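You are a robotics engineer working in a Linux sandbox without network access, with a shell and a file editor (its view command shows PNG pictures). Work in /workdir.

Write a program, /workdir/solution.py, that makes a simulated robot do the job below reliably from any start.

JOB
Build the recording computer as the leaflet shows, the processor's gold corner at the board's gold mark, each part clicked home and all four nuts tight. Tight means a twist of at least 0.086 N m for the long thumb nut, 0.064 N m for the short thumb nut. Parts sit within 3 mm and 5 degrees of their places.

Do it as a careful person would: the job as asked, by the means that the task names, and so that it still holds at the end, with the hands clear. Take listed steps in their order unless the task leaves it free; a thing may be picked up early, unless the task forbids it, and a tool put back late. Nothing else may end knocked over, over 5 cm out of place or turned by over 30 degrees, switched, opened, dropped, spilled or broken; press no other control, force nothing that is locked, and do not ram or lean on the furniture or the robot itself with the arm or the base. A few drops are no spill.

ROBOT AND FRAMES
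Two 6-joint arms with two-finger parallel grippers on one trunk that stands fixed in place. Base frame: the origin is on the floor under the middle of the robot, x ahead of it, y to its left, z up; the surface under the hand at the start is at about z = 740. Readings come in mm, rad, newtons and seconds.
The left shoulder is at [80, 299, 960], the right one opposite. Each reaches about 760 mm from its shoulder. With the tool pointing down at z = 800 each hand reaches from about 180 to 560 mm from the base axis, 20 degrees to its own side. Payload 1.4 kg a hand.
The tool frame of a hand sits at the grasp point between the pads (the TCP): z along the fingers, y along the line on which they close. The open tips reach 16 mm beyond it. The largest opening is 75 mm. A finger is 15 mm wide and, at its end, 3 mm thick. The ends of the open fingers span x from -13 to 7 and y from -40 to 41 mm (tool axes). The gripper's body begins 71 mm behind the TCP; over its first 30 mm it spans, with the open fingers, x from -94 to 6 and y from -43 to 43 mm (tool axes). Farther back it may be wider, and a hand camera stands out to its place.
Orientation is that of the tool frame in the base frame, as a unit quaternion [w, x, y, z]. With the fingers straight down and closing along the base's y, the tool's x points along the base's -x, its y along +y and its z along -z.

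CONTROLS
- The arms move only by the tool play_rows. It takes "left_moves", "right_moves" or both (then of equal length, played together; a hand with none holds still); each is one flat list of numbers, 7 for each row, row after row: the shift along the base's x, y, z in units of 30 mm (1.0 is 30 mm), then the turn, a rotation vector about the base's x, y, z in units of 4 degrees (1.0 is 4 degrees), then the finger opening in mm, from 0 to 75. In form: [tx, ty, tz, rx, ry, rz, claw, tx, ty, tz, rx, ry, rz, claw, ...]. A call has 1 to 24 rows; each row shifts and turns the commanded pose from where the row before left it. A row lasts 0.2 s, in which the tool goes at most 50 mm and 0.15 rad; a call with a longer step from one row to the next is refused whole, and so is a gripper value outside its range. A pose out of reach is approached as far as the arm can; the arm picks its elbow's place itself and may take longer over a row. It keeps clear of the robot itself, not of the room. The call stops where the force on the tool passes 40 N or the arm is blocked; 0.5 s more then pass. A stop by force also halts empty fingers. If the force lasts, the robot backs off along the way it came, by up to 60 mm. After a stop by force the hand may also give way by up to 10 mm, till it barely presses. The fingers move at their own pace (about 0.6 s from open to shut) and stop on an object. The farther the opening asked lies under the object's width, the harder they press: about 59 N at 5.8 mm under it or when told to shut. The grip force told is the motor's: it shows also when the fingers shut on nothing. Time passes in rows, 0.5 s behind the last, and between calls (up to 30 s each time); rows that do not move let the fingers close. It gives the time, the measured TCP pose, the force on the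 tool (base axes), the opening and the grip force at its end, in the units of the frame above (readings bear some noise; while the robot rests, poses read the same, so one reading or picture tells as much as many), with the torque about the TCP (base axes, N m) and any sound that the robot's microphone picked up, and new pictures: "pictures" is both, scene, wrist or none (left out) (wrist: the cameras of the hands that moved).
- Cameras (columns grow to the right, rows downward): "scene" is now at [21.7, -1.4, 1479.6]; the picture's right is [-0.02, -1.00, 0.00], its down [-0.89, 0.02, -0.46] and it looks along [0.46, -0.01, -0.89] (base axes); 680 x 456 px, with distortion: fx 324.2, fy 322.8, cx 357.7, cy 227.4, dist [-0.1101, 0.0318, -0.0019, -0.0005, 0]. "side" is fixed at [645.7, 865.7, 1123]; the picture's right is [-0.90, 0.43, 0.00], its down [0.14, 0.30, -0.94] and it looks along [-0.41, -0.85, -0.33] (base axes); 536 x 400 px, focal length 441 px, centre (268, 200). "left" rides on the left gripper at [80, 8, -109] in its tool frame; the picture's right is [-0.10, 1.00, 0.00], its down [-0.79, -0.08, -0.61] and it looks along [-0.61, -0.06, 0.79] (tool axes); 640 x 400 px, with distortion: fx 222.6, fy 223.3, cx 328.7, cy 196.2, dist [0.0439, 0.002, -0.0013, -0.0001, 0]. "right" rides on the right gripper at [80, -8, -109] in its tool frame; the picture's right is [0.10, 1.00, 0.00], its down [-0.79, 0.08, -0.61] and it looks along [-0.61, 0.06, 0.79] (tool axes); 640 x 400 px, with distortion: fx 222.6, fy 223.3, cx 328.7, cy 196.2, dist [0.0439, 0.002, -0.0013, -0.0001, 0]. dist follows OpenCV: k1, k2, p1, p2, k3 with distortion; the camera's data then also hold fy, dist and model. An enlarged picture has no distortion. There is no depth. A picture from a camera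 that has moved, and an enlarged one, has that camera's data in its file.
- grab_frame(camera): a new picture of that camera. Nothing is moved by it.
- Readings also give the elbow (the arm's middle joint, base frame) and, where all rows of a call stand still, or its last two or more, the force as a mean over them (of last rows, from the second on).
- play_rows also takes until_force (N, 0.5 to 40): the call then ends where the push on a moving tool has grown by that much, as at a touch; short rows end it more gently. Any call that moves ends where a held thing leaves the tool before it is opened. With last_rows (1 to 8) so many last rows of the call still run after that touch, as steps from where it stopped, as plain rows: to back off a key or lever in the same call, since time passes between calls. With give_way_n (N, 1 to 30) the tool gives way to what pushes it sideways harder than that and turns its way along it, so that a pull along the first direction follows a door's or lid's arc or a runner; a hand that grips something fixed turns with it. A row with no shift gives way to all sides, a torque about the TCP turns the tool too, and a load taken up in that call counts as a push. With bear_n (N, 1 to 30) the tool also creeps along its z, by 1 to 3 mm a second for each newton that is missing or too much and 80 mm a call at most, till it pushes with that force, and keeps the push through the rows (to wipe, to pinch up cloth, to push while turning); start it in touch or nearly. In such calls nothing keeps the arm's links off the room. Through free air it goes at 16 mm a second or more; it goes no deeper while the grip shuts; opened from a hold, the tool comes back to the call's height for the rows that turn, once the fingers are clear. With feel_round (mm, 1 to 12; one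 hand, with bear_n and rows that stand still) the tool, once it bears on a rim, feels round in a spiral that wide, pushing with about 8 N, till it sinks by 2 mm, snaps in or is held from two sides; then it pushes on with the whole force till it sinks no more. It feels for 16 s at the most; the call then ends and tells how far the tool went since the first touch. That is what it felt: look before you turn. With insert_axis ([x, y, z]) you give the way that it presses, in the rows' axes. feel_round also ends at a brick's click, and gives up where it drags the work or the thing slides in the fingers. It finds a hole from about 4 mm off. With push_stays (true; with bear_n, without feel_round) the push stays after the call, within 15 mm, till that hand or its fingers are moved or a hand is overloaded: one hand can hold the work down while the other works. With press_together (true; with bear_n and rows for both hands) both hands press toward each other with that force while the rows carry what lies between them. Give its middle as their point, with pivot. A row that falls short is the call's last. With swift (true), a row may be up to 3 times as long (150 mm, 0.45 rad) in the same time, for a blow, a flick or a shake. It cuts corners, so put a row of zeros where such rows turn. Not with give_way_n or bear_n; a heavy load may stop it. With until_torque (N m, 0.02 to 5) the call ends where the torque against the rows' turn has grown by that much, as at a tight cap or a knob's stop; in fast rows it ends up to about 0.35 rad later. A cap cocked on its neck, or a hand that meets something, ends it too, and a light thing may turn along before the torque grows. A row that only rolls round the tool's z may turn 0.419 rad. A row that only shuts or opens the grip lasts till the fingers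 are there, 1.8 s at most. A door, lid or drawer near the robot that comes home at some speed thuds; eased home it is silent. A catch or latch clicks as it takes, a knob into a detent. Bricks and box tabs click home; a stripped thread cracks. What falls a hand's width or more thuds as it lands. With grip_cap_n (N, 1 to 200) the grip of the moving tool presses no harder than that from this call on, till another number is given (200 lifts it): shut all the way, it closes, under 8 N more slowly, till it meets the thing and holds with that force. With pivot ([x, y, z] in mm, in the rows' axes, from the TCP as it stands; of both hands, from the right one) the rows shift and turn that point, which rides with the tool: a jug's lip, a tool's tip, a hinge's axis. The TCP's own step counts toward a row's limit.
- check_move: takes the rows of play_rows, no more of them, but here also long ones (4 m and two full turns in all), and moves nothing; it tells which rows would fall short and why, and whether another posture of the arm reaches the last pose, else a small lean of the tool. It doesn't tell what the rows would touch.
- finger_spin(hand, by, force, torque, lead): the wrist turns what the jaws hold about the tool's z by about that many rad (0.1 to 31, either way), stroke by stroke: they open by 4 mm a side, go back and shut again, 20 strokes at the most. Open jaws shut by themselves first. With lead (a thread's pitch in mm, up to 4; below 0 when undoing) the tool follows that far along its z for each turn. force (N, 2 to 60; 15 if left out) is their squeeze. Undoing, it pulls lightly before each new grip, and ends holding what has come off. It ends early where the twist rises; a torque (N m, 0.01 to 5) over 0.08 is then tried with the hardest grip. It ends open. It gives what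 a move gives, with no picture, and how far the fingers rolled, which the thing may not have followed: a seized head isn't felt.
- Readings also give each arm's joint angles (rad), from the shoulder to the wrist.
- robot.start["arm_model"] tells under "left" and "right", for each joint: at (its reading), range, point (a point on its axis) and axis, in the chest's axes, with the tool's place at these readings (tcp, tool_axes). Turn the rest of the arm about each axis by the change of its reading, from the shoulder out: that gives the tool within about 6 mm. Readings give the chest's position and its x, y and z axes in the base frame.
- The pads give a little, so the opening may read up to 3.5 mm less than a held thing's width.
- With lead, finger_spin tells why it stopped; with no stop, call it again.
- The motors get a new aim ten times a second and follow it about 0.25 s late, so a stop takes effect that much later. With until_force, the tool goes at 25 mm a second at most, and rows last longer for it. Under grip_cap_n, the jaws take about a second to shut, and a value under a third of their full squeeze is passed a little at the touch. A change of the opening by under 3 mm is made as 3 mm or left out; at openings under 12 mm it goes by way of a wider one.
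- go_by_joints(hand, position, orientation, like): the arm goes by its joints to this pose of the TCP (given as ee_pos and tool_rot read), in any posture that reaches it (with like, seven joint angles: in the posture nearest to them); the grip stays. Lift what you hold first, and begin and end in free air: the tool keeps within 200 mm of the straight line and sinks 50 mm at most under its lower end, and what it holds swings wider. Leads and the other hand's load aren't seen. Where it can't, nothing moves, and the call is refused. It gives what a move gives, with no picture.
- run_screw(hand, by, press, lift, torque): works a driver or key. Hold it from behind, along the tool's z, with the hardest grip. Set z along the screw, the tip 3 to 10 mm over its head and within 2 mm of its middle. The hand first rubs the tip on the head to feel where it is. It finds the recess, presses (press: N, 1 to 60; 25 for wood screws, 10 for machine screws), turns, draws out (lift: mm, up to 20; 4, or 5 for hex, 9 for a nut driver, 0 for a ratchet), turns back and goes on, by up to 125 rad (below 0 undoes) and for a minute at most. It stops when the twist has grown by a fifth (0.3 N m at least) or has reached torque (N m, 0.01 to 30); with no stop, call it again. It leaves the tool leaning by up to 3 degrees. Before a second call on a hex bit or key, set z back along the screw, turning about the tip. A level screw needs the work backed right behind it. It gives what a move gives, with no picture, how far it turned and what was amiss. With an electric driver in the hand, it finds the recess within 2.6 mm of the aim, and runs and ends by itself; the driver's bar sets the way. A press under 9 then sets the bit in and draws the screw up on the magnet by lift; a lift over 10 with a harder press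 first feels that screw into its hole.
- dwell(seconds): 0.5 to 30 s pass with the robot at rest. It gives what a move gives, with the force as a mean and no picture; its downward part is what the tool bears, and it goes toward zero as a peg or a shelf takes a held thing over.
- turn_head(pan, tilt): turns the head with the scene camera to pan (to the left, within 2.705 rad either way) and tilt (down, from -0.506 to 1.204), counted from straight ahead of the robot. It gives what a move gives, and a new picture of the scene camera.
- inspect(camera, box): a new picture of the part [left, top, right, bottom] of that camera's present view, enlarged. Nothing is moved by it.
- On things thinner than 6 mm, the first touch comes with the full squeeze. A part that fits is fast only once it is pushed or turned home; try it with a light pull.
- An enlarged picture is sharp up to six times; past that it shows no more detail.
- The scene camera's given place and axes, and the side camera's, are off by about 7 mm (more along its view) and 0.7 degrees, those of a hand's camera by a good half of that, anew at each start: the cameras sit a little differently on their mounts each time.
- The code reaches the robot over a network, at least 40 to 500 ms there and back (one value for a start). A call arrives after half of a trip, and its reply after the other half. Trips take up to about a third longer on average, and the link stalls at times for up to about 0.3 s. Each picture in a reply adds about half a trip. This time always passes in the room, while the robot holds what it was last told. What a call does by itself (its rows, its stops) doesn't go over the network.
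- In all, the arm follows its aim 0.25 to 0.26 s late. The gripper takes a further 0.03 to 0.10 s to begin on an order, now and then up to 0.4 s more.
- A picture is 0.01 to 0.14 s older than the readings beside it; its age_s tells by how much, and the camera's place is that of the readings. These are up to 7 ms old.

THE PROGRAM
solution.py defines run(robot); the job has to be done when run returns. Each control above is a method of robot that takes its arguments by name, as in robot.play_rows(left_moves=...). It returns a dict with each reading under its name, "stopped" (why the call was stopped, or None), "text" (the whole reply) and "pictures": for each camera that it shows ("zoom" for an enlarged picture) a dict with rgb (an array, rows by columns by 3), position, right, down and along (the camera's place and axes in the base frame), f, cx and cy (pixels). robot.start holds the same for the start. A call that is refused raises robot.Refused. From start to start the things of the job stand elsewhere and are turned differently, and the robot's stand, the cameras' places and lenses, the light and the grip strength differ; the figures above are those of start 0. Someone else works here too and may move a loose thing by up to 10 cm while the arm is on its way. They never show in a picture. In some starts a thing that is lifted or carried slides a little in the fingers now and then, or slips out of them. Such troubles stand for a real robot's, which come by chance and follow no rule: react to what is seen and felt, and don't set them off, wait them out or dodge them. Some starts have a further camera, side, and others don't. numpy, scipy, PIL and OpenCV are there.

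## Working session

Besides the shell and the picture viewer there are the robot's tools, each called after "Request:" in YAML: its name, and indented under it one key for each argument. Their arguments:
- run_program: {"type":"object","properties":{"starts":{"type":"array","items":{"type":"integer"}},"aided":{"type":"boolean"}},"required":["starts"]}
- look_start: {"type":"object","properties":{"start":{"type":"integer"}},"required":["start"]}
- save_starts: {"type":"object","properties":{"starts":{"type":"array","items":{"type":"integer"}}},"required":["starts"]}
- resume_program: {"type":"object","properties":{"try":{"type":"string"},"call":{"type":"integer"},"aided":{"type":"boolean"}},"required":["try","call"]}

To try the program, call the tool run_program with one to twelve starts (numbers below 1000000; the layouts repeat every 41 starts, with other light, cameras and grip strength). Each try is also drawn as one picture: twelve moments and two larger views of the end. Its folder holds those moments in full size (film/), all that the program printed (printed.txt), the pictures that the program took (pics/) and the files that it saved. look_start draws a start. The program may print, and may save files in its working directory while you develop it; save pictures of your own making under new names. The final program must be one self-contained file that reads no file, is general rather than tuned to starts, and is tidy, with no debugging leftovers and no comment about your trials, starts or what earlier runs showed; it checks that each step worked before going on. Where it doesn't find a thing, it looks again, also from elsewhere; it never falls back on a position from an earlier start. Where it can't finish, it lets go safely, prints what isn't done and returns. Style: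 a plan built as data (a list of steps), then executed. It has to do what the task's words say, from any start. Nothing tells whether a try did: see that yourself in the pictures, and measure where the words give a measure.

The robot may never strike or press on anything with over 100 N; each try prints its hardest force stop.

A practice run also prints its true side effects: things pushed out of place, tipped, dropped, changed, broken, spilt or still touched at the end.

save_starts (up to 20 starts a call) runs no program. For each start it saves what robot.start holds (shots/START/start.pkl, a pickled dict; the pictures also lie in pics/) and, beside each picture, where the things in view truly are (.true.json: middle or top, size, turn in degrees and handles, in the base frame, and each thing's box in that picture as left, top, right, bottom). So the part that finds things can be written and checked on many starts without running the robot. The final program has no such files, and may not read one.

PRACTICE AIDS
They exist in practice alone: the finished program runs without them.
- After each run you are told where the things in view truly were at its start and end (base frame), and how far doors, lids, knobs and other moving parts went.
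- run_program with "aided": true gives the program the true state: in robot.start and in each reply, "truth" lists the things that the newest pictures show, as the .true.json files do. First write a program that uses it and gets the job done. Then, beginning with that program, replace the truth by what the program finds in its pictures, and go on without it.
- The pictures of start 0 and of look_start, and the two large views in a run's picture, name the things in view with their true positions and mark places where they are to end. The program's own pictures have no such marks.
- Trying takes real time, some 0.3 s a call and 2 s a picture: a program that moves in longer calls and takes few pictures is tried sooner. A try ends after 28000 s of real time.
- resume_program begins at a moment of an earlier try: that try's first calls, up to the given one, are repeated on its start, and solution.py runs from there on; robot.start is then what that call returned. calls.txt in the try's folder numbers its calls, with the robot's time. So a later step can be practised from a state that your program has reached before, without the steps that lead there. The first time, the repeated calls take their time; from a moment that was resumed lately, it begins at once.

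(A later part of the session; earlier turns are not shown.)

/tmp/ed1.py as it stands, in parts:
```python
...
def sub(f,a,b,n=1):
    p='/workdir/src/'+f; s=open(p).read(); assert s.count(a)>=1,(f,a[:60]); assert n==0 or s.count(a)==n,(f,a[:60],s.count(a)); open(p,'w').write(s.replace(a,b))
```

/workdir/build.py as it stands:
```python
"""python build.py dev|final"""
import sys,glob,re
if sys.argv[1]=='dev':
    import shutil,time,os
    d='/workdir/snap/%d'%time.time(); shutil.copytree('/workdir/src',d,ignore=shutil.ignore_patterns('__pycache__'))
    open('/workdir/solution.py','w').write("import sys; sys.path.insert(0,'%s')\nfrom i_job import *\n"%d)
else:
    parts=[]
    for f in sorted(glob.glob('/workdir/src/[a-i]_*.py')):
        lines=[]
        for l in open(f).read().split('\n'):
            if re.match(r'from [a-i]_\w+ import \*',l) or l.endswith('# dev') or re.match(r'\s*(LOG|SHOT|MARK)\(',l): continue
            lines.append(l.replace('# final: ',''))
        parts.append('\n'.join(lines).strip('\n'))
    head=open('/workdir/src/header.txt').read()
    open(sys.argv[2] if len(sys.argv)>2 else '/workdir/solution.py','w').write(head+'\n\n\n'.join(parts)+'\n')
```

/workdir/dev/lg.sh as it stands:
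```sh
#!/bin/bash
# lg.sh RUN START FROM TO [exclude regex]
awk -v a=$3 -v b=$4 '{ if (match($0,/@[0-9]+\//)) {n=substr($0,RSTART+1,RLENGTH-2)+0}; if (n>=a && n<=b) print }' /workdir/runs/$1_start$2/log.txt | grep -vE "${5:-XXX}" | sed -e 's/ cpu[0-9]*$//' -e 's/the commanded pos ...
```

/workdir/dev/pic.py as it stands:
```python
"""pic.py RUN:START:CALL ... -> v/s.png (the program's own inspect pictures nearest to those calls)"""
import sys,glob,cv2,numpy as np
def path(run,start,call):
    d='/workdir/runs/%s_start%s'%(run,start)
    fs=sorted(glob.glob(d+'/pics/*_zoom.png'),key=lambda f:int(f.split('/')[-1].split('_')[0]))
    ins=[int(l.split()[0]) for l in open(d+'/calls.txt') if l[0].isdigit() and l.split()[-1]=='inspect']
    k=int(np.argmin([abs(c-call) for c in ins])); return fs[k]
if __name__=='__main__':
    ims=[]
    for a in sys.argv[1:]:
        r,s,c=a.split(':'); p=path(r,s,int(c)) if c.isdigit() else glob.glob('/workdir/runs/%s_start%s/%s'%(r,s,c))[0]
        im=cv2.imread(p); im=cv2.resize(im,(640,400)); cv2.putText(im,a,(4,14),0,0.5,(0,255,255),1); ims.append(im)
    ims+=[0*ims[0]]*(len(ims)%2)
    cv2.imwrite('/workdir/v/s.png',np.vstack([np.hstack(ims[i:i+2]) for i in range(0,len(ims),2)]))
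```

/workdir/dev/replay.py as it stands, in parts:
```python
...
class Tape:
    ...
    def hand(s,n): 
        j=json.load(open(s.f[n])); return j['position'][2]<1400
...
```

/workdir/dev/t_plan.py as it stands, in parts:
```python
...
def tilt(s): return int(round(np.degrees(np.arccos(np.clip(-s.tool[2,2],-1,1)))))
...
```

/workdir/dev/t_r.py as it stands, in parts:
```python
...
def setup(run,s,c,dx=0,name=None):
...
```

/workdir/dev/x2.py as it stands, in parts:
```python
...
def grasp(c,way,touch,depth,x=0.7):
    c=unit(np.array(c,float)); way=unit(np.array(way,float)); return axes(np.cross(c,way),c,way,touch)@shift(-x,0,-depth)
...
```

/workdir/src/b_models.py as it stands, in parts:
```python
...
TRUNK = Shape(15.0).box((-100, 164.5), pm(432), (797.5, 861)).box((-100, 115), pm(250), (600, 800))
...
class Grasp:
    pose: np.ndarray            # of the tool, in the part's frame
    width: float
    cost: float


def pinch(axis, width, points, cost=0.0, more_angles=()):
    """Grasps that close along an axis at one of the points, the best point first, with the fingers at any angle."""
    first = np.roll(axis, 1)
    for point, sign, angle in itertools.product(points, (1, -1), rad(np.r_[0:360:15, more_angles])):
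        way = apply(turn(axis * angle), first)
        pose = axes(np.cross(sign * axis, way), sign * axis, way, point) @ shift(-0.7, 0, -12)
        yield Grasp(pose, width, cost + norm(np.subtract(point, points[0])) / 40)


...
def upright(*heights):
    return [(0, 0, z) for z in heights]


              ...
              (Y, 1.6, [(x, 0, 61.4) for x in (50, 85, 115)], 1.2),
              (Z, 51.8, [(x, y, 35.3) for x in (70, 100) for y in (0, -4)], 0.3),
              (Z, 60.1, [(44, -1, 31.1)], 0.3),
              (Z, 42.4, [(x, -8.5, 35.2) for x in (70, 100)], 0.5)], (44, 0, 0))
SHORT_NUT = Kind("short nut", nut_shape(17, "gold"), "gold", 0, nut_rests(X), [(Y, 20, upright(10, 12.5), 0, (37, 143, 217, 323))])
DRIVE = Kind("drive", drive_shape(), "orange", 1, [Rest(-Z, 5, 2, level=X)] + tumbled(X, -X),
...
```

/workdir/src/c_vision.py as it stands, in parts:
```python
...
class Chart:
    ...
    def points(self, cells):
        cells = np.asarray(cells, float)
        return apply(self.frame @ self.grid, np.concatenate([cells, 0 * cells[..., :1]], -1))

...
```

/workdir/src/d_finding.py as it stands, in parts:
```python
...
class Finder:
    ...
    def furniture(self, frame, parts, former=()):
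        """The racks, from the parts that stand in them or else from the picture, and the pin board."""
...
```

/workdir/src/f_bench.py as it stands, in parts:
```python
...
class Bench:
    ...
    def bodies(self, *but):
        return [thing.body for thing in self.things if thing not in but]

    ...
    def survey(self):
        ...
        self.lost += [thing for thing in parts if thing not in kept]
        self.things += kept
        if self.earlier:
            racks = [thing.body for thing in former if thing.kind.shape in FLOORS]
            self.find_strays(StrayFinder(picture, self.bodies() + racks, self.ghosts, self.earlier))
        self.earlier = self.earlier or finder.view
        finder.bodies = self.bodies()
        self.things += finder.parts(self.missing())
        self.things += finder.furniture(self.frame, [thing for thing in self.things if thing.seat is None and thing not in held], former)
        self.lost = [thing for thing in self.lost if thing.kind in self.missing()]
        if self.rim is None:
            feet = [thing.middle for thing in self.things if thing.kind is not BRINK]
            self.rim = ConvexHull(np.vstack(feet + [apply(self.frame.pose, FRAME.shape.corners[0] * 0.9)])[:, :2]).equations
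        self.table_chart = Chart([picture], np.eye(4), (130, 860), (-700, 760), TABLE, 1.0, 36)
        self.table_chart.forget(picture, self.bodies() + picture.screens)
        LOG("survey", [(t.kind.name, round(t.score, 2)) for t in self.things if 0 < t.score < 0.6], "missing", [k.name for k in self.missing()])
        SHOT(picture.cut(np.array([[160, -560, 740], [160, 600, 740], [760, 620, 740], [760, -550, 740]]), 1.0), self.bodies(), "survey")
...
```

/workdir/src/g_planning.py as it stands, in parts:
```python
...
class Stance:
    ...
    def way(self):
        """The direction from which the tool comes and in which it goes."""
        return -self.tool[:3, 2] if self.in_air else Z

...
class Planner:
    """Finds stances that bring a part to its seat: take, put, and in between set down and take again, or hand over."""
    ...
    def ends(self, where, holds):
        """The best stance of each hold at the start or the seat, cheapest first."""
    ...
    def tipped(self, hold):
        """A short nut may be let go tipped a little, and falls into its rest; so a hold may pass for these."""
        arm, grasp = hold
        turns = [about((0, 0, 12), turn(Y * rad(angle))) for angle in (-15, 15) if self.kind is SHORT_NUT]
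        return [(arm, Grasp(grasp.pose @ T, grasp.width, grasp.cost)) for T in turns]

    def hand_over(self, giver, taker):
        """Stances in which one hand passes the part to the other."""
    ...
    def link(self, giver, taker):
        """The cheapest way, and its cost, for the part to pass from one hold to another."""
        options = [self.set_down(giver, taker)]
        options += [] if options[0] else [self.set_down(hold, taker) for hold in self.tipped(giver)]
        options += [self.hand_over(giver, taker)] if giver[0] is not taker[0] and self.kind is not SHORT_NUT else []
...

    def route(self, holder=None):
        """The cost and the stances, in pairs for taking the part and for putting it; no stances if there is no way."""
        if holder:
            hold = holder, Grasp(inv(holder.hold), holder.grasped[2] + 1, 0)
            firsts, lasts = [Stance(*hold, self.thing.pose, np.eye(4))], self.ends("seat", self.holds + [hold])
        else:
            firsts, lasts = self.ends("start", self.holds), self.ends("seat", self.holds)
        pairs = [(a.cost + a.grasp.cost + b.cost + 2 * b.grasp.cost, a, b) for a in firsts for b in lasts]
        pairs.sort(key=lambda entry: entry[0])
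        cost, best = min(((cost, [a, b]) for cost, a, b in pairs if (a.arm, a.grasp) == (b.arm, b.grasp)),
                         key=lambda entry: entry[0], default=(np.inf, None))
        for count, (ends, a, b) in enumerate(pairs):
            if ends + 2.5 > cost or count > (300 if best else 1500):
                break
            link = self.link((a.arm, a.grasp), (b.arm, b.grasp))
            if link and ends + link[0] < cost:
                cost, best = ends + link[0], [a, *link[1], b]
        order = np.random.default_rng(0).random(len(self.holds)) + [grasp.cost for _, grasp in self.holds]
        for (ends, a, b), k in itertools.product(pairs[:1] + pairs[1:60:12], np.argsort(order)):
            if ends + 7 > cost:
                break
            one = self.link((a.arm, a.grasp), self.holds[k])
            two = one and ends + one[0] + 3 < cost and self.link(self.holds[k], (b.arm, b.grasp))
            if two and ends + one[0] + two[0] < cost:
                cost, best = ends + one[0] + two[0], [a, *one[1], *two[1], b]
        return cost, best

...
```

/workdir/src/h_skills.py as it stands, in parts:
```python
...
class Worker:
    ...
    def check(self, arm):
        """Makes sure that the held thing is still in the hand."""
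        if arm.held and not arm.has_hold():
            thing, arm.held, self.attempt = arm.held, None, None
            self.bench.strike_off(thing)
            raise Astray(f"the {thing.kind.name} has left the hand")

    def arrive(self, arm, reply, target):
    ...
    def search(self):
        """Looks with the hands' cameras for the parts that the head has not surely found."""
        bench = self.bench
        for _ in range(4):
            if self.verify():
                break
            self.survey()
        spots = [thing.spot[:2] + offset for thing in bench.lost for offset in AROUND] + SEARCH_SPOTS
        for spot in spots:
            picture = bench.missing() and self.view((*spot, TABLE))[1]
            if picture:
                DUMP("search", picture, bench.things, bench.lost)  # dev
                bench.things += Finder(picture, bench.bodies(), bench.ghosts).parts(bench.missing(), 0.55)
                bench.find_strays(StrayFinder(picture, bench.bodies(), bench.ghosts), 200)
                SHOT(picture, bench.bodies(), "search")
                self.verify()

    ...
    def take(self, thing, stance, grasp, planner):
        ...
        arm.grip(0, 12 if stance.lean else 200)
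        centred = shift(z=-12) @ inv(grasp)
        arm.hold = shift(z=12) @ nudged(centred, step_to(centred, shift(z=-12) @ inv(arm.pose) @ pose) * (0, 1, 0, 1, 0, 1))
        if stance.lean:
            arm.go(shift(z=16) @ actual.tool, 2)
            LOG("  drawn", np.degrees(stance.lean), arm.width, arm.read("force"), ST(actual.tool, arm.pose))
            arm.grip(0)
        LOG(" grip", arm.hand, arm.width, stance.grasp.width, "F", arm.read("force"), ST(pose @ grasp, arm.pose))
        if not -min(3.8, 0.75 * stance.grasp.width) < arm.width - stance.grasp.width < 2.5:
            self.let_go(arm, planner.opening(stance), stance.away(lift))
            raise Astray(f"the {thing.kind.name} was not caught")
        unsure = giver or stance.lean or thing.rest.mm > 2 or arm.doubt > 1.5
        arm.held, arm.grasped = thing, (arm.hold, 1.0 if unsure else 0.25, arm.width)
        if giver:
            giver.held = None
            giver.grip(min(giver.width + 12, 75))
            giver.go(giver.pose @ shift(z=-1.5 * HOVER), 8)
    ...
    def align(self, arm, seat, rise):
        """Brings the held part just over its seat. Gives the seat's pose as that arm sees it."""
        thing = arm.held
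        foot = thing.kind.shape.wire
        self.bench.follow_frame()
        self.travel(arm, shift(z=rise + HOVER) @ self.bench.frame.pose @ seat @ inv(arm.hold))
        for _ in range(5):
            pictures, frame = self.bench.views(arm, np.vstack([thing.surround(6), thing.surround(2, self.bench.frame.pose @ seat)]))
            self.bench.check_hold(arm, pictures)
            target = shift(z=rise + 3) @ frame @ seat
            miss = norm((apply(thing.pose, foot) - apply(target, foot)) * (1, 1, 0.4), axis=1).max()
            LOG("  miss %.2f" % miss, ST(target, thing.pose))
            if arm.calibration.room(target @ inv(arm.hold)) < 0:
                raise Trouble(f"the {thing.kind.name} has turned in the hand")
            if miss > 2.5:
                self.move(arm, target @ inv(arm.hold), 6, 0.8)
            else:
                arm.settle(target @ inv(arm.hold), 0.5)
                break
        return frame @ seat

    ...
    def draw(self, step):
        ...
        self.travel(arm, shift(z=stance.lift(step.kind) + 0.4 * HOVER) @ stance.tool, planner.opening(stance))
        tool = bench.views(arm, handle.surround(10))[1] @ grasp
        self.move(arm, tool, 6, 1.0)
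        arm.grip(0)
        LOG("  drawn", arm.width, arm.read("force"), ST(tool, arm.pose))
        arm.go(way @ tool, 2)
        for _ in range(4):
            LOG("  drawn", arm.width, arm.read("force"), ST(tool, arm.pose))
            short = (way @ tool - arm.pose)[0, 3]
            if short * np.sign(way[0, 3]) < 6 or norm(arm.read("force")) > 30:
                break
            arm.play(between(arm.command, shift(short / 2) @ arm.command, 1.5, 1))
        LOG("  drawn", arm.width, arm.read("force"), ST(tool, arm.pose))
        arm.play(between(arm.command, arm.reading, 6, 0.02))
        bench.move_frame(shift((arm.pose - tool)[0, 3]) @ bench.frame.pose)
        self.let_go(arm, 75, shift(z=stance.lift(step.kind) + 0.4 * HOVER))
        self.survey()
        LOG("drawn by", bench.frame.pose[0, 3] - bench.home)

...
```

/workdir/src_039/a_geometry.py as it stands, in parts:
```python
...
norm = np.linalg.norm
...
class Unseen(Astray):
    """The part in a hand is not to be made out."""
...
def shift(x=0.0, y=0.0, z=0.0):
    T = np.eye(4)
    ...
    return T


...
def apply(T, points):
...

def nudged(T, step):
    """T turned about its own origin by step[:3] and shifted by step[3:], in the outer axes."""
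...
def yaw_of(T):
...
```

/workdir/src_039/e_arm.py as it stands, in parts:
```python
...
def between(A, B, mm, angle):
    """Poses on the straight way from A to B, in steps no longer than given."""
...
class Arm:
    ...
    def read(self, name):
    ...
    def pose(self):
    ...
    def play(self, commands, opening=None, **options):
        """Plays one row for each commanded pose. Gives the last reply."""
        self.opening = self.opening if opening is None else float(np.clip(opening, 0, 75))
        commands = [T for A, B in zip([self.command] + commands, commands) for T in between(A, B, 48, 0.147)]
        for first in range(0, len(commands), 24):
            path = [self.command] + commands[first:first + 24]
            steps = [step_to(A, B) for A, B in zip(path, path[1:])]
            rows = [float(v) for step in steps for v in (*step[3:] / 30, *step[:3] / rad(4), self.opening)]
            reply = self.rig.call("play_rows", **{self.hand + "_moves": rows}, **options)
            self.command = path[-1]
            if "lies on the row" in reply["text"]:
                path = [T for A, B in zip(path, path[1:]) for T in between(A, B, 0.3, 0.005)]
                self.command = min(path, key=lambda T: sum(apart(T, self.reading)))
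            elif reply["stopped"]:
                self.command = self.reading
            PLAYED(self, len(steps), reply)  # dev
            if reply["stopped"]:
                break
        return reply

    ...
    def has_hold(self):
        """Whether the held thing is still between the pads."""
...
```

```bash
cd /workdir; W=200 dev/lg.sh 039 27 707 800 "look|views|hold|frame" | cut -c1-220 | head -50; awk '$1>=760 && $1<=790' runs/039_start27/texts.txt | cut -c1-420
```

```text
===== click in the sound card @707/1227
TROUBLE Astray wrong part @708/1228
 travel left 28 [ 215. 560. 1000.] tilt 9 @708/1228
 brink 0.00 212.0
 stray graphics card [(0.25), (0.5), (0.25), (0.29), (0.24), (0.26)] ((0.5), array([ 650.7, -287.8, 742.5]), array([ 0., -1., 0.]), (-14.109096687850297))
 stray drive [(0.29), (0.76), (0.76), (0.75), (0.24), (0.33)] ((0.76), array([ 522.4, -363.9, 794.9]), array([-0., -0., -1.]), 5)
survey [('sound card', (0.55)), ('short nut', (0.57)), ('graphics card', (0.5)), ('card rack', (0.32)), ('pin board', (0.39))] missing [] @736/1235
route 3.2 ['l15', 'l15'] @736/1235
 travel left 14 [242.2 431.4 845.3] tilt 15 @736/1235
 sight sound card [((0.75), (0.75))] 8 [0.0 -0.0 0.3|-0.3 -0.0 0.1]
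 sight sound card [((0.76), (0.77))] 8 [0.1 0.3 -0.0|-0.3 0.0 -0.1]
 approach 16 15.6 [-0.5 -1.3 1.5] [-0.1 0.0 0.1|-0.8 -0.4 0.1]
 grip left 0.8 1.6 F [-0.3 0.3 -0.5] [-0.0 -0.0 0.1|0.0 0.4 -0.4] @749/1281
 travel left 51 [263.6 -79.4 877.1] tilt 15 @752/1282
 miss 12.56 [0.3 0.8 -0.2|-5.8 2.0 27.8]
 miss 0.62 [-0.0 0.1 0.2|0.1 -0.5 -0.3]
 lower h 6.3 F [-0.2 3.7 2.1] [-0.2 1.3 -0.5] [-0.0 0.0 0.2|1.1 -0.1 6.3] @772/1310
 lower h 5.9 F [-0.2 -0.6 3. ] [ 0.6 1.3 -0.1] [0.1 -0.1 0.4|1.2 -0.1 5.9] @773/1311
 press 3 [-0.2 1.1 1.5] [-0.5 -0.3 -0.2] [0.2 -0.1 0.3|0.5 -0.2 5.0]
 press 6 [-0.5 1.7 4.3] [-0.6 0.1 -0.2] [0.2 0.6 0.0|-1.4 -0.3 3.3]
 press 9 [ 1.5 -2.7 10.8] [ 0.7 -0.8 -0.2] [0.6 0.7 -0.0|-2.0 1.1 1.3]
 press 12 [ 1.2 -2.1 9.3] [ 0.4 -0.8 -0.1] [0.7 0.7 -0.0|-1.9 1.2 1.2]
 press 16 [ 1.8 -1.2 10.1] [-0.1 -0.9 0. ] [0.7 0.7 -0.0|-1.9 1.2 1.2]
 press 20 [ 0.8 -1.5 10.9] [ 0.1 -1.1 -0.1] [0.7 0.7 -0.0|-1.9 1.2 1.2]
 press 24 [ 1.4 -1.4 9.5] [ 0. -1.1 0. ] [0.7 0.7 -0.0|-1.9 1.2 1.2]
 press 28 [ 1.5 -2.3 9.4] [ 0.3 -0.4 -0.1] [0.7 0.7 -0.0|-1.9 1.2 1.2]
 drift [-3.0 -5.3 -0.3|16.0 -19.6 23.0] [-1.4 2.7 -0.3]
 travel left 4 [263.8 -79.4 877.1] tilt 15 @786/1329
 miss 11.36 [0.1 -0.5 -0.3|1.8 -0.4 26.8]
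 miss 0.89 [-0.2 -0.1 0.2|0.7 -0.6 0.5]
 lower h 6.5 F [-0.8 0.8 2.2] [0.3 0.8 0. ] [0.1 0.1 -0.2|-0.0 -0.2 6.5] @800/1341
776 left hand out of reach, approached as far as the arm can: row 3 (row 3: the arm would meet the robot's body; short by 5.0 mm and 0.017 rad)
777 left hand out of reach, approached as far as the arm can: row 1 (row 1: the arm would meet the robot's body; short by 8.0 mm and 0.052 rad)
778 left hand out of reach, approached as far as the arm can: row 1 (row 1: the arm would meet the robot's body; short by 9.0 mm and 0.035 rad)
779 left hand out of reach, approached as far as the arm can: row 1 (row 1: the arm would meet the robot's body; short by 9.0 mm and 0.035 rad)
780 left hand out of reach, approached as far as the arm can: row 1 (row 1: the arm would meet the robot's body; short by 9.0 mm and 0.035 rad)
781 left hand out of reach, approached as far as the arm can: row 1 (row 1: the arm would meet the robot's body; short by 10.0 mm and 0.035 rad)
```

```bash
cd /workdir; awk '$1>=772 && $1<=787' runs/039_start27/plays.txt; awk '$1>=772 && $1<=787' runs/039_start27/calls.txt | head -20; awk '$1>=1128 && $1<=1133' runs/039_start28/plays.txt; grep -h "out of reach" runs/03[459]*/texts.txt | sed 's/^[0-9]* //; s/[0-9.]\+/N/g; s/left\|right/H/' | sort | uniq -c | sort -rn | head | cut -c1-330
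```

```text
772 1310 l r5 [-0.0 -0.1 -0.4|-0.7 -1.1 0.6] F[0, 4, 2] w0.8
773 1311 l r2 [0.1 -0.3 0.1|0.8 -0.4 0.7] F[0, -1, 3] w0.8
774 1314 l r9 [-0.4 -1.7 0.0|4.3 -3.3 3.3] F[0, 1, 2] w0.8
775 1316 l r9 [-1.0 -2.4 -0.0|8.0 -5.7 6.7] F[0, 2, 4] w0.8
776 1317 l r10 [-1.3 -3.5 -0.3|7.9 -8.8 10.4] F[2, -3, 11] w0.8
777 1318 l r10 [-1.8 -4.8 -0.1|13.4 -10.9 15.9] F[1, -2, 9] w0.8
778 1319 l r10 [-2.6 -6.5 -0.0|18.4 -14.9 21.3] F[2, -1, 10] w0.8
779 1320 l r10 [-3.5 -8.2 -0.0|23.8 -20.2 27.4] F[1, -2, 11] w0.8
780 1321 l r10 [-4.4 -9.9 -0.1|29.1 -24.6 32.5] F[1, -1, 10] w0.8
781 1321 l r10 [-5.4 -11.6 -0.1|34.5 -29.4 38.9] F[2, -2, 9] w0.8
782 1323 l r5 [-2.7 -4.5 -0.6|13.5 -18.2 20.4] F[-1, 0, -2] w0.8
783 1324 l r1 [-3.1 -5.4 -0.3|16.3 -19.1 22.7] F[-1, 3, 0] w0.8
785 1329 l r7 [-0.3 -0.5 0.0|1.5 -2.4 1.0] F[-1, 3, 0] w0.8
787 1331 l r4 [-0.1 -0.7 -0.2|1.6 -1.0 0.8] F[1, -1, -4] w0.8
772 1310.4 s play_rows
773 1311.4 s play_rows
774 1313.8 s play_rows
775 1316.2 s play_rows
776 1317.4 s play_rows
777 1318.2 s play_rows
778 1319.0 s play_rows
779 1319.8 s play_rows
780 1320.6 s play_rows
781 1321.4 s play_rows
782 1323.0 s play_rows
783 1323.8 s play_rows
784 1327.3 s dwell
785 1329.3 s play_rows
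786 1329.4 s inspect
787 1331.1 s play_rows
1128 1975 l r14 [0.1 0.2 0.6|-0.6 -1.6 -1.7] F[2, 2, 3] w74.8
1129 1979 r r18 [-1.6 -2.5 0.2|8.5 -14.1 8.8] F[-1, 1, 0] w28.6
1131 1983 r r4 [-1.4 -2.5 0.2|7.0 -14.0 8.6] F[2, -1, -1] w28.6
1132 1984 r r1 [-1.2 -2.1 -0.0|6.9 -12.6 6.9] F[1, 0, -1] w28.6
1133 1997 r r4 [-1.5 -2.6 0.3|8.6 -14.9 8.5] F[-1, 0, 1] w28.6
    164 H hand out of reach, approached as far as the arm can: row N (row N: the arm would meet the robot's body; short by N mm and N rad)
      3 H hand out of reach, approached as far as the arm can: row N (row N: the arm would meet the robot's body; short by N mm and N rad) | stopped in row N (right hand): the arm was blocked; the commanded pose is now the measured one
      2 H hand out of reach, approached as far as the arm can: row N (row N: the arm would meet the other arm; short by N mm and N rad)
```

```bash
cd /workdir; cat > /tmp/e.py <<'EOF'
exec(open('/tmp/ed1.py').read())
sub('e_arm.py','''            if "lies on the row" in reply["text"]:''','''            short = re.search(r"out of reach.*?row (\\d+):.*?short by ([\\d.]+) mm", reply["text"])
            if short and not reply["stopped"]:
                row = int(short[1])
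                self.command = nudged(path[row], -steps[row - 1] * min(float(short[2]) / (norm(steps[row - 1][3:]) + 0.1), 1))
                reply = {**reply, "stopped": "out of reach"}
            elif "lies on the row" in reply["text"]:''')
sub('h_skills.py','''        if arm.held and not arm.has_hold():
            thing, arm.held''','''        if arm.held and not arm.has_hold():
            if arm.width > 0.3 * arm.grasped[2] + 1:
                arm.grasped = arm.hold, 1.0, arm.width
                raise Unseen(f"the {arm.held.kind.name} has turned in the hand")
            thing, arm.held''')
sub('b_models.py','''    width: float
    cost: float


def pinch(axis, width, points, cost=0.0, more_angles=()):''','''    width: float
    cost: float
    step: float = 0.0           # by how much the part may be narrower, if the fingers end just beside its widest place

    def fits(self, reading):
        """Whether the fingers have caught the part, going by the opening that they read."""
        return -min(3.8, 0.8 * self.width) - self.step < reading - self.width < 2.5


def pinch(axis, width, points, cost=0.0, step=0.0, more_angles=()):''')
sub('b_models.py','''yield Grasp(pose, width, cost + norm(np.subtract(point, points[0])) / 40)''','''yield Grasp(pose, width, cost + norm(np.subtract(point, points[0])) / 40, step)''')
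sub('b_models.py','''              (Z, 51.8, [(x, y, 35.3) for x in (70, 100) for y in (0, -4)], 0.3),
              (Z, 60.1, [(44, -1, 31.1)], 0.3),
              (Z, 42.4, [(x, -8.5, 35.2) for x in (70, 100)], 0.5)], (44, 0, 0))''','''              (Z, 51.8, [(x, y, 35.3) for x in (70, 100) for y in (0, -4, -7.5)], 0.3, 7),
              (Z, 60.1, [(44, -1, 31.1)], 0.3)], (44, 0, 0))''')
sub('b_models.py','''upright(10, 12.5), 0, (37,''','''upright(10, 12.5), 0, 0, (37,''')
sub('h_skills.py','''        if not -min(3.8, 0.75 * stance.grasp.width) < arm.width - stance.grasp.width < 2.5:''','''        if not stance.grasp.fits(arm.width):''')
sub('f_bench.py','''        self.things += finder.furniture(''','''        finder.bodies.append((TRUNK, shift(14)))
        self.things += finder.furniture(''')
sub('g_planning.py','''Grasp(grasp.pose @ T, grasp.width, grasp.cost))''','''replace(grasp, pose=grasp.pose @ T))''')
EOF
python /tmp/e.py; head -20 src/a_geometry.py; grep -h -A12 "^draw " runs/039_start{3,28}/log.txt | grep -E "draw" | cut -c1-170; grep -h "^draw " runs/039_start*/log.txt | cut -c1-100
```

```text
import contextlib
import copy
import functools
import itertools
import math
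from collections import Counter
from dataclasses import dataclass, replace

import cv2
import numpy as np
from scipy.sparse.csgraph import dijkstra
from scipy.spatial import ConvexHull
from scipy.spatial.transform import Rotation

TABLE = 740.0
HANDS = {"left": -1, "right": 1}
X, Y, Z = np.eye(3)
PI = np.pi
rad = np.radians
norm = np.linalg.norm
draw 178.9361873047823 501.6236658025954 36.0 25.2 @487/837 cpu116
  drawn 55.8 [-3.3  1.4  1.3] [0.1 0.2 0.5|-0.4 0.4 0.7]
  drawn 55.9 [-10.9   0.    0.7] [0.6 5.3 0.4|2.9 1.6 1.1]
  drawn 55.9 [-19.2   1.5  -1.5] [0.7 7.8 0.5|4.0 1.6 1.5]
  drawn 55.8 [-13.    0.2  -2.6] [0.7 8.1 -0.4|13.1 2.7 1.9]
  drawn 55.8 [-14.1   0.4  -2.3] [0.7 8.0 -0.9|18.7 3.4 2.1]
  drawn 55.8 [-14.2   0.2  -1.3] [0.7 8.2 -1.1|21.5 3.8 1.9]
draw 216.0676829435019 367.5942755699266 28.932317056498107 28.932317056498107 @470/954 cpu388
  drawn 55.8 [-0.7  1.5 -0.6] [-0.0 0.0 -0.2|-0.1 0.6 -0.9]
  drawn 55.8 [-15.6   0.1  -0.7] [1.3 3.8 0.9|7.2 1.8 -0.5]
  drawn 55.8 [-16.8   1.3  -1.3] [1.0 5.5 1.2|12.2 1.7 0.8]
  drawn 55.9 [-18.    0.7  -1.3] [1.1 6.3 1.5|17.5 1.6 0.8]
  drawn 55.9 [-17.8   1.3  -0.8] [1.0 6.4 1.5|22.4 1.5 0.7]
  drawn 56.1 [-15.6   0.1   1.8] [0.9 6.2 1.4|27.3 1.3 -0.1]
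draw 210.66525385677141 361.759518770674 34.334746143228585 False @442/778 cpu98
draw 309.0671707682886 460.5220802539026 0.0 False @424/769 cpu97
draw 252.7967849195507 409.5545808480883 0.0 False @386/699 cpu99
draw 328.29526990969634 540.3590536640035 0.0 False @451/752 cpu96
draw 182.15827645419893 492.84732004485477 36.04007699799075 False @414/832 cpu190
draw 194.69648926371232 531.8143272183293 35.92200063746816 False @328/572 cpu182
draw 267.80700685975603 428.36758717551044 0.0 False @360/673 cpu168
draw 288.1237869254019 596.2826704140389 0.0 False @389/714 cpu94
draw 225.6538164086634 544.3540521528314 19.346183591336626 False @391/700 cpu156
draw 216.0676829435019 367.5942755699266 28.932317056498107 28.932317056498107 @470/954 cpu388
draw 241.81153664209603 392.9211688049831 0.0 False @426/752 cpu105
draw 178.9361873047823 501.6236658025954 36.0 25.2 @487/837 cpu116
```

```bash
cd /workdir/dev; python pic.py 039:26:o0030_1survey.jpg 039:26:1170 2>/dev/null || ls ../runs/039_start26/*survey*; NW=6 WHY=start timeout 500 python t_r.py 039 26 1165 | cut -c1-200
```

```text
../runs/039_start26/d0027_survey.pkl
../runs/039_start26/o0027_1survey.jpg
===== click in drive 1 @1165/2042 cpu385
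[ 625.92 -378.4   795.  ] least 1 NONE inf None 20 28 101s
   r 30 yaw -2 room 0.47 top 0.16 gap 12.0 f-card rack trunk 30 [ 0.  0. 80.] c0.2 t0.0 b0.0
   r 45 yaw -2 room 0.81 top 0.66 gap 12.0 f-card rack trunk 30 [ 0.  0. 80.] c0.4 t0.0 b0.0
   r 60 yaw -2 room 0.98 top 0.92 gap 12.0 f-card rack trunk 30 [ 0.  0. 80.] c0.8 t0.0 b0.0
   r 75 yaw -2 room 0.53 top 0.72 gap 12.0 f-card rack trunk 30 [ 0.  0. 80.] c1.2 t0.0 b0.0
   r 30 yaw -2 room 0.45 top 0.11 gap 12.0 f-card rack trunk 30 [ 0.  0. 90.] c0.2 t0.0 b0.0
   r 45 yaw -2 room 0.80 top 0.64 gap 12.0 f-card rack trunk 30 [ 0.  0. 90.] c0.4 t0.0 b0.0
20
[ 625.92 -378.4   795.  ] least -2 NONE inf None 20 30 100s
```

```bash
cd /workdir; sed -i 's/^import math$/import math\nimport re/' src/a_geometry.py; cd dev; cat > x.py <<'EOF'
from t_r import *
w,step=setup('039',26,1165); b=w.bench
ds=[t for t in b.things if t.kind is DRIVE]; print([(t.middle,t.seat is None,np.degrees(yaw_of(t.pose))) for t in ds]); print(b.frame.pose[:3,3],np.degrees(yaw_of(b.frame.pose)))
t=[t for t in ds if t.seat is None][0]
p=Planner(b,t,b.frame.pose@step.seat,step.rise)
def g(s): 
    G=s.grasp.pose; return '%s w%.0f at %s dir %s cam %s tilt %s c%.1f'%(s.arm.hand[0],s.grasp.width,apply(G,[.7,0,12]).round(),G[:3,2].round(2),G[:3,0].round(1),tilt(s),s.cost+s.grasp.cost)
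A=p.ends('start',p.holds); B=p.ends('seat',p.holds)
for s in A: print('A',g(s))
for s in B: print('B',g(s))
for name,S in (('A',A[:3]),('B',B[:2])):
  for s in S:
    t0=time.time(); n=0;m=0
    for h in p.holds:
        if h[0] is s.arm: continue
        pair=((s.arm,s.grasp),h) if name=='A' else (h,(s.arm,s.grasp))
        l=p.hand_over(*pair); n+=bool(l)
        if l and m<4: m+=1; print('   ',round(l[0],1),g(l[1][name=='A']))
    print(name,g(s),n,'%.0fs'%(time.time()-t0))
EOF
timeout 550 python x.py
```

```text
===== click in drive 1 @1165/2042 cpu385
[(array([ 625.92, -378.4 ,  795.  ]), True, np.float64(-92.11166415289246)), (array([596.53,  29.09, 803.  ]), False, np.float64(-176.47495497858552))]
[425.7  -11.49 740.  ] 3.5250450214145004
A r w7 at [ 0.  0. 80.] dir [ 0.    0.5  -0.87] cam [ 0.  -0.9 -0.5] tilt 30 c0.2
A r w7 at [ 0.  0. 80.] dir [ 0.    0.71 -0.71] cam [ 0.  -0.7 -0.7] tilt 45 c0.4
A r w7 at [ 0.  0. 90.] dir [ 0.    0.5  -0.87] cam [ 0.  -0.9 -0.5] tilt 30 c0.4
A r w7 at [ 0.  0. 90.] dir [ 0.    0.71 -0.71] cam [ 0.  -0.7 -0.7] tilt 45 c0.7
A r w7 at [ 0. 20. 80.] dir [ 0.    0.5  -0.87] cam [ 0.  -0.9 -0.5] tilt 30 c0.7
A r w7 at [  0. -20.  80.] dir [ 0.    0.5  -0.87] cam [ 0.  -0.9 -0.5] tilt 30 c0.7
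A r w7 at [ 0.  0. 80.] dir [ 0.    0.87 -0.5 ] cam [ 0.  -0.5 -0.9] tilt 60 c0.8
A r w7 at [ 0. 20. 80.] dir [ 0.    0.71 -0.71] cam [ 0.  -0.7 -0.7] tilt 45 c0.9
A r w7 at [  0. -20.  80.] dir [ 0.    0.71 -0.71] cam [ 0.  -0.7 -0.7] tilt 45 c0.9
A r w7 at [ 0.  0. 90.] dir [ 0.    0.87 -0.5 ] cam [ 0.  -0.5 -0.9] tilt 60 c1.0
A r w7 at [ 0. 20. 50.] dir [ 0.    0.5  -0.87] cam [ 0.  -0.9 -0.5] tilt 30 c1.1
A r w7 at [  0. -20.  50.] dir [ 0.    0.5  -0.87] cam [ 0.  -0.9 -0.5] tilt 30 c1.1
A r w7 at [ 0.  0. 80.] dir [ 0.    0.97 -0.26] cam [ 0.  -0.3 -1. ] tilt 75 c1.2
A r w7 at [ 0. 20. 80.] dir [ 0.    0.87 -0.5 ] cam [ 0.  -0.5 -0.9] tilt 60 c1.3
A r w7 at [  0. -20.  80.] dir [ 0.    0.87 -0.5 ] cam [ 0.  -0.5 -0.9] tilt 60 c1.3
A r w7 at [  0. -20.  50.] dir [ 0.    0.71 -0.71] cam [ 0.  -0.7 -0.7] tilt 45 c1.3
A r w7 at [ 0.  0. 90.] dir [ 0.    0.97 -0.26] cam [ 0.  -0.3 -1. ] tilt 75 c1.4
A r w7 at [  0. -20.  50.] dir [ 0.    0.87 -0.5 ] cam [ 0.  -0.5 -0.9] tilt 60 c1.7
A r w7 at [ 0. 20. 80.] dir [ 0.    0.97 -0.26] cam [ 0.  -0.3 -1. ] tilt 75 c1.7
A r w7 at [  0. -20.  80.] dir [ 0.    0.97 -0.26] cam [ 0.  -0.3 -1. ] tilt 75 c1.7
B l w70 at [ 2.  0. 50.] dir [-0.5   0.   -0.87] cam [ 0.9  0.  -0.5] tilt 30 c1.6
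B l w7 at [ 0.  0. 80.] dir [ 0.    0.71 -0.71] cam [0.  0.7 0.7] tilt 45 c1.9
B l w7 at [  0. -20.  50.] dir [ 0.    0.5  -0.87] cam [0.  0.9 0.5] tilt 30 c2.0
B l w7 at [ 0.  0. 90.] dir [ 0.    0.71 -0.71] cam [0.  0.7 0.7] tilt 45 c2.1
B l w7 at [  0. -20.  80.] dir [ 0.    0.71 -0.71] cam [0.  0.7 0.7] tilt 45 c2.1
B l w70 at [ 0.  0. 80.] dir [-0.71  0.   -0.71] cam [ 0.7  0.  -0.7] tilt 45 c2.2
B r w70 at [ 0.  0. 80.] dir [-0.71  0.   -0.71] cam [ 0.7  0.  -0.7] tilt 45 c2.2
B l w7 at [ 0.  0. 80.] dir [ 0.    0.87 -0.5 ] cam [ 0.  -0.5 -0.9] tilt 60 c2.2
B l w70 at [ 2.  0. 30.] dir [-0.5   0.   -0.87] cam [ 0.9  0.  -0.5] tilt 30 c2.3
B l w7 at [ 0.  0. 90.] dir [ 0.    0.87 -0.5 ] cam [ 0.  -0.5 -0.9] tilt 60 c2.4
B l w70 at [ 0.  0. 62.] dir [-0.5   0.   -0.87] cam [ 0.9  0.  -0.5] tilt 30 c2.5
B l w7 at [  0. -20.  50.] dir [ 0.    0.71 -0.71] cam [0.  0.7 0.7] tilt 45 c2.5
B l w70 at [ 0.  0. 92.] dir [-0.71  0.   -0.71] cam [ 0.7  0.  -0.7] tilt 45 c2.5
B r w70 at [ 0.  0. 92.] dir [-0.71  0.   -0.71] cam [ 0.7  0.  -0.7] tilt 45 c2.5
B l w70 at [ 2.  0. 70.] dir [-0.5   0.   -0.87] cam [ 0.9  0.  -0.5] tilt 30 c2.6
B l w70 at [ 0.  0. 45.] dir [-0.5   0.   -0.87] cam [ 0.9  0.  -0.5] tilt 30 c2.7
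B l w7 at [  0. -20.  80.] dir [ 0.    0.87 -0.5 ] cam [ 0.  -0.5 -0.9] tilt 60 c2.7
B l w70 at [ 2.  0. 70.] dir [-0.71  0.   -0.71] cam [ 0.7  0.  -0.7] tilt 45 c2.7
B r w70 at [ 2.  0. 70.] dir [-0.71  0.   -0.71] cam [ 0.7  0.  -0.7] tilt 45 c2.7
B l w70 at [-2.  0. 70.] dir [-0.71  0.   -0.71] cam [ 0.7  0.  -0.7] tilt 45 c2.7
B r w70 at [-2.  0. 70.] dir [-0.71  0.   -0.71] cam [ 0.7  0.  -0.7] tilt 45 c2.7
B l w7 at [  0. -20.  50.] dir [ 0.    0.87 -0.5 ] cam [ 0.  -0.5 -0.9] tilt 60 c3.1
B r w7 at [ 0. 20. 50.] dir [ 0.   -0.87 -0.5 ] cam [ 0.   0.5 -0.9] tilt 60 c3.2
B r w7 at [ 0. 20. 80.] dir [ 0.   -0.87 -0.5 ] cam [ 0.   0.5 -0.9] tilt 60 c3.3
B l w7 at [  0. -20.  80.] dir [ 0.    0.87 -0.5 ] cam [0.  0.5 0.9] tilt 60 c3.3
B l w7 at [ 0. 20. 80.] dir [ 0.    0.87 -0.5 ] cam [ 0.  -0.5 -0.9] tilt 60 c3.5
B l w70 at [ 0.  0. 62.] dir [-0.71  0.   -0.71] cam [ 0.7  0.  -0.7] tilt 45 c3.7
B r w70 at [ 0.  0. 62.] dir [-0.71  0.   -0.71] cam [ 0.7  0.  -0.7] tilt 45 c3.7
    5.3 l w7 at [ 0. 20. 80.] dir [ 0.   -0.87  0.5 ] cam [ 0.  -0.5 -0.9] tilt 92 c1.5
    4.5 l w7 at [ 0. 20. 80.] dir [ 0.   -0.97  0.26] cam [ 0.  -0.3 -1. ] tilt 78 c0.8
    4.1 l w7 at [ 0. 20. 80.] dir [ 0. -1.  0.] cam [ 0. -0. -1.] tilt 55 c0.5
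    5.8 l w7 at [ 0. 20. 80.] dir [ 0.   -0.87  0.5 ] cam [0.  0.5 0.9] tilt 74 c1.8
A r w7 at [ 0.  0. 80.] dir [ 0.    0.5  -0.87] cam [ 0.  -0.9 -0.5] tilt 30 c0.2 206 16s
    5.3 l w7 at [ 0. 20. 80.] dir [ 0.   -0.97  0.26] cam [ 0.  -0.3 -1. ] tilt 66 c1.4
    4.4 l w7 at [ 0. 20. 80.] dir [ 0. -1.  0.] cam [ 0. -0. -1.] tilt 55 c0.5
    4.2 l w7 at [ 0. 20. 80.] dir [ 0.   -0.97 -0.26] cam [ 0.   0.3 -1. ] tilt 41 c0.5
    5.5 l w7 at [ 0. 20. 80.] dir [ 0.   -0.97  0.26] cam [0.  0.3 1. ] tilt 66 c1.9
A r w7 at [ 0.  0. 80.] dir [ 0.    0.71 -0.71] cam [ 0.  -0.7 -0.7] tilt 45 c0.4 275 21s
    5.2 l w7 at [ 0. 20. 80.] dir [ 0.   -0.87  0.5 ] cam [ 0.  -0.5 -0.9] tilt 92 c1.5
    4.5 l w7 at [ 0. 20. 80.] dir [ 0.   -0.97  0.26] cam [ 0.  -0.3 -1. ] tilt 78 c0.8
    4.1 l w7 at [ 0. 20. 80.] dir [ 0. -1.  0.] cam [ 0. -0. -1.] tilt 55 c0.5
    5.7 l w7 at [ 0. 20. 80.] dir [ 0.   -0.87  0.5 ] cam [0.  0.5 0.9] tilt 74 c1.8
A r w7 at [ 0.  0. 90.] dir [ 0.    0.5  -0.87] cam [ 0.  -0.9 -0.5] tilt 30 c0.4 199 16s
    6.4 r w7 at [ 0. 20. 50.] dir [0. 0. 1.] cam [ 0. -1.  0.] tilt 90 c1.7
    6.1 r w7 at [ 0. 20. 50.] dir [ 0.   -0.71  0.71] cam [0.  0.7 0.7] tilt 58 c1.8
    5.5 r w7 at [  0. -20.  50.] dir [0. 0. 1.] cam [ 0. -1.  0.] tilt 90 c1.8
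    5.9 r w7 at [  0. -20.  50.] dir [ 0.   -0.26  0.97] cam [ 0.  -1.  -0.3] tilt 86 c2.2
B l w70 at [ 2.  0. 50.] dir [-0.5   0.   -0.87] cam [ 0.9  0.  -0.5] tilt 30 c1.6 50 8s
    5.4 r w7 at [ 0. 20. 80.] dir [ 0.   -0.97  0.26] cam [ 0.  -0.3 -1. ] tilt 93 c1.3
    5.2 r w7 at [ 0. 20. 80.] dir [ 0. -1.  0.] cam [ 0. -0. -1.] tilt 78 c1.0
    4.3 r w7 at [ 0. 20. 80.] dir [ 0.   -0.97 -0.26] cam [ 0.   0.3 -1. ] tilt 89 c1.0
    4.3 r w7 at [ 0. 20. 80.] dir [ 0.   -0.87 -0.5 ] cam [ 0.   0.5 -0.9] tilt 76 c0.8
B l w7 at [ 0.  0. 80.] dir [ 0.    0.71 -0.71] cam [0.  0.7 0.7] tilt 45 c1.9 203 26s
```

```bash
cd /workdir; cat > /tmp/e.py <<'EOF'
exec(open('/tmp/ed1.py').read())
sub('g_planning.py','''        for (ends, a, b), k in itertools.product(pairs[:1] + pairs[1:60:12], np.argsort(order)):
            if ends + 7 > cost:
                break
            one = self.link((a.arm, a.grasp), self.holds[k])
''','''        groups = [[entry for entry in pairs if (entry[1].arm is entry[2].arm) == same][:48:12] for same in (True, False)]
        for count, (k, (ends, a, b)) in enumerate(itertools.product(np.argsort(order), groups[0] + groups[1])):
            if best and count > 2500:
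                break
            one = ends + 7 < cost and self.link((a.arm, a.grasp), self.holds[k])
''')
sub('h_skills.py','''            short = (way @ tool - arm.pose)[0, 3]
            if short * np.sign(way[0, 3]) < 6 or norm(arm.read("force")) > 30:
                break
            arm.play(between(arm.command, shift(short / 2) @ arm.command, 1.5, 1))''','''            short = (way @ tool - arm.pose)[0, 3] + 6 * np.sign(way[0, 3])
            if short * np.sign(way[0, 3]) < 4 or norm(arm.read("force")) > 30:
                break
            arm.play(between(arm.command, shift(0.6 * short) @ arm.command, 1.5, 1))''')
sub('h_skills.py','''        for _ in range(4):
            LOG("  drawn"''','''        for _ in range(5):
            LOG("  drawn"''')
EOF
python /tmp/e.py; cd dev; timeout 500 python t_r.py 039 26 1165 | cut -c1-200; cat t_plan.py | head -60
```

```text
===== click in drive 1 @1165/2042 cpu385
[ 625.92 -378.4   795.  ] least 1 R30 Ra47 La60 La73 Ra61 R45 10.8 [np.float64(0.2), np.float64(0.2), np.float64(0.2), np.float64(0.0), np.float64(0.0), np.float64(1.2)] 20 28 16s
from hook import *
from g_planning import *
import b_models as M
class Fake:
    def __init__(s): s.start=pickle.load(open('/workdir/shots/0/start.pkl','rb'))
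K={v.name:v for k,v in vars(M).items() if isinstance(v,Kind)}
STEPS=[(PROCESSOR,shift(0,50,31.4),3),(HEAT_SINK,shift(0,50,36.6),17)]+[(LONG_NUT,shift(x,y,43.3),14) for x,y in STUDS]+[(FAN,shift(0,50,73),5)]+[(MEMORY,shift(x,y,26.5),6) for x,y in MEMORY_SLOTS]+[(CHIP_COOLER,shift(82,-82,26.4),5),(GRAPHICS,shift(*POSTS[0],29),11),(SOUND,shift(*POSTS[1],29),11)]+[(SHORT_NUT,shift(x,y,92),10) for x,y in POSTS]+[(DRIVE,shift(x,y,13)@turn(Z*PI),20) for x,y in BAYS]
def tilt(s): return int(round(np.degrees(np.arccos(np.clip(-s.tool[2,2],-1,1)))))
def desc(r): return ' '.join('%s%s%d'%(s.arm.hand[0].upper(),'a' if s.in_air else '',tilt(s))+('~%.0f'%np.degrees(s.lean) if s.lean else '') for s in r) if r else 'NONE'
def bench(s):
    b=Bench(Rig(Fake()),[]); b.things=[Thing(K[n],T,K[n].rests[i]) for n,T,i in pickle.load(open('/workdir/dev/found%d.pkl'%s,'rb'))]; b.frame=b.things[0]; b.rim=ConvexHull(np.vstack([t.middle[None] for t in b.things if t.kind is not BRINK]+[apply(b.frame.pose,FRAME.shape.corners[0]*.9)])[:,:2]).equations; return b
if __name__=='__main__':
  for s in eval(sys.argv[1]):
    b=bench(s); b.frame.pose=shift(float(os.environ.get('DX',0)))@b.frame.pose; done=[]; out=[]; t00=time.time()
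    for kind,seat,rise in STEPS:
        c=[t for t in b.things if t.kind is kind and t not in done]
        if not c: out.append(kind.name[:3]+' ?'); continue
        t=c[0]; 
        if len(sys.argv)>2 and kind.name[:3] not in sys.argv[2]: t.pose=b.frame.pose@seat; done.append(t); continue
        t0=time.time(); p=Planner(b,t,b.frame.pose@seat,rise); cost,r=p.route()
        out.append('%s %s (%.1f%s)'%(kind.name[:3],desc(r),cost,'' if r else ' %d/%d'%(len(p.ends('start',p.holds)),len(p.ends('seat',p.holds))))+(' %.0fs'%(time.time()-t0) if time.time()-t0>5 else '')); t.pose=b.frame.pose@seat; done.append(t)
        if kind.folds==0: k=Planner(b,t,t.pose,0).stroke(); out[-1]+=' tw '+('%s/%.0f'%(desc([k[0]]),np.degrees(k[1])) if k else 'NONE')
    print(s,b.frame.pose[:2,3].round(),round(np.degrees(yaw_of(b.frame.pose))),'%.0fs'%(time.time()-t00),' | '.join(out),flush=True)
```

```bash
cd /workdir; python build.py final /tmp/final.py; python -m pyflakes /tmp/final.py 2>&1 | head; wc /tmp/final.py; cd dev; (timeout 280 python t_survey.py 039:28 039:23 2>&1 | tail -12 | cut -c1-250) & (DX=0 timeout 280 python t_plan.py "[9,14]" | cut -c1-900); wait
```

```text
python3.13: No module named pyflakes
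  2795  18074 143630 /tmp/final.py
28 43s ['short nut'] processor 0.59 ERR(329,0/0 at [ 172. -359.  769.]), long nut 0.79, long nut 0.72
23 32s ['long nut'] long nut 0.86
9 [409.   7.] -1 119s pro R30 R30 (1.4) | hea R15 R15 (0.2) 6s | lon R0 R0 (0.0) tw L0/195 | lon R15 R15 (0.6) tw L15/195 | fan R15 R15 (0.4) 5s | mem L3 L0 (2.1) 10s | mem L15 L15 (2.5) 9s | mem L3 L0 (1.7) 10s | mem L15 L15 (1.9) 9s | chi R0 R0 (0.0) | gra L0 L0 (0.0) | sou L11 La68 Ra52 R15 (7.0) 9s | sho R45 R30 R53 R37 (6.7) 16s tw L0/195 | sho R0 R0 (0.3) 9s tw L0/195 | dri R60 R60 (3.0) 7s | dri R60 R60 (3.4)
14 [509. 174.] -79 78s pro NONE (inf 2/15) 9s | hea L45 L45 (2.4) | lon L30 L30 (1.6) tw L15/195 | lon L30 L30 (1.6) tw L30/120 | fan R0 R0 L15 L15 (2.3) | mem L16 L15 (2.1) | mem L30 L30 (2.5) | mem L15 L15 (2.1) | mem L30 L30 (2.5) 5s | chi R15 R15 (0.7) | gra L45 L45 R45 Ra42 La45 L15 (9.1) 12s | sou L30 La77 Ra53 R45 (7.3) | sho R1 R0 L53 L37 (4.9) tw L0/195 | sho L30 L30 (1.6) tw L0/195 | dri R75 Ra74 La54 L45 (6.7) | dri R45 R45 (1.7)
```

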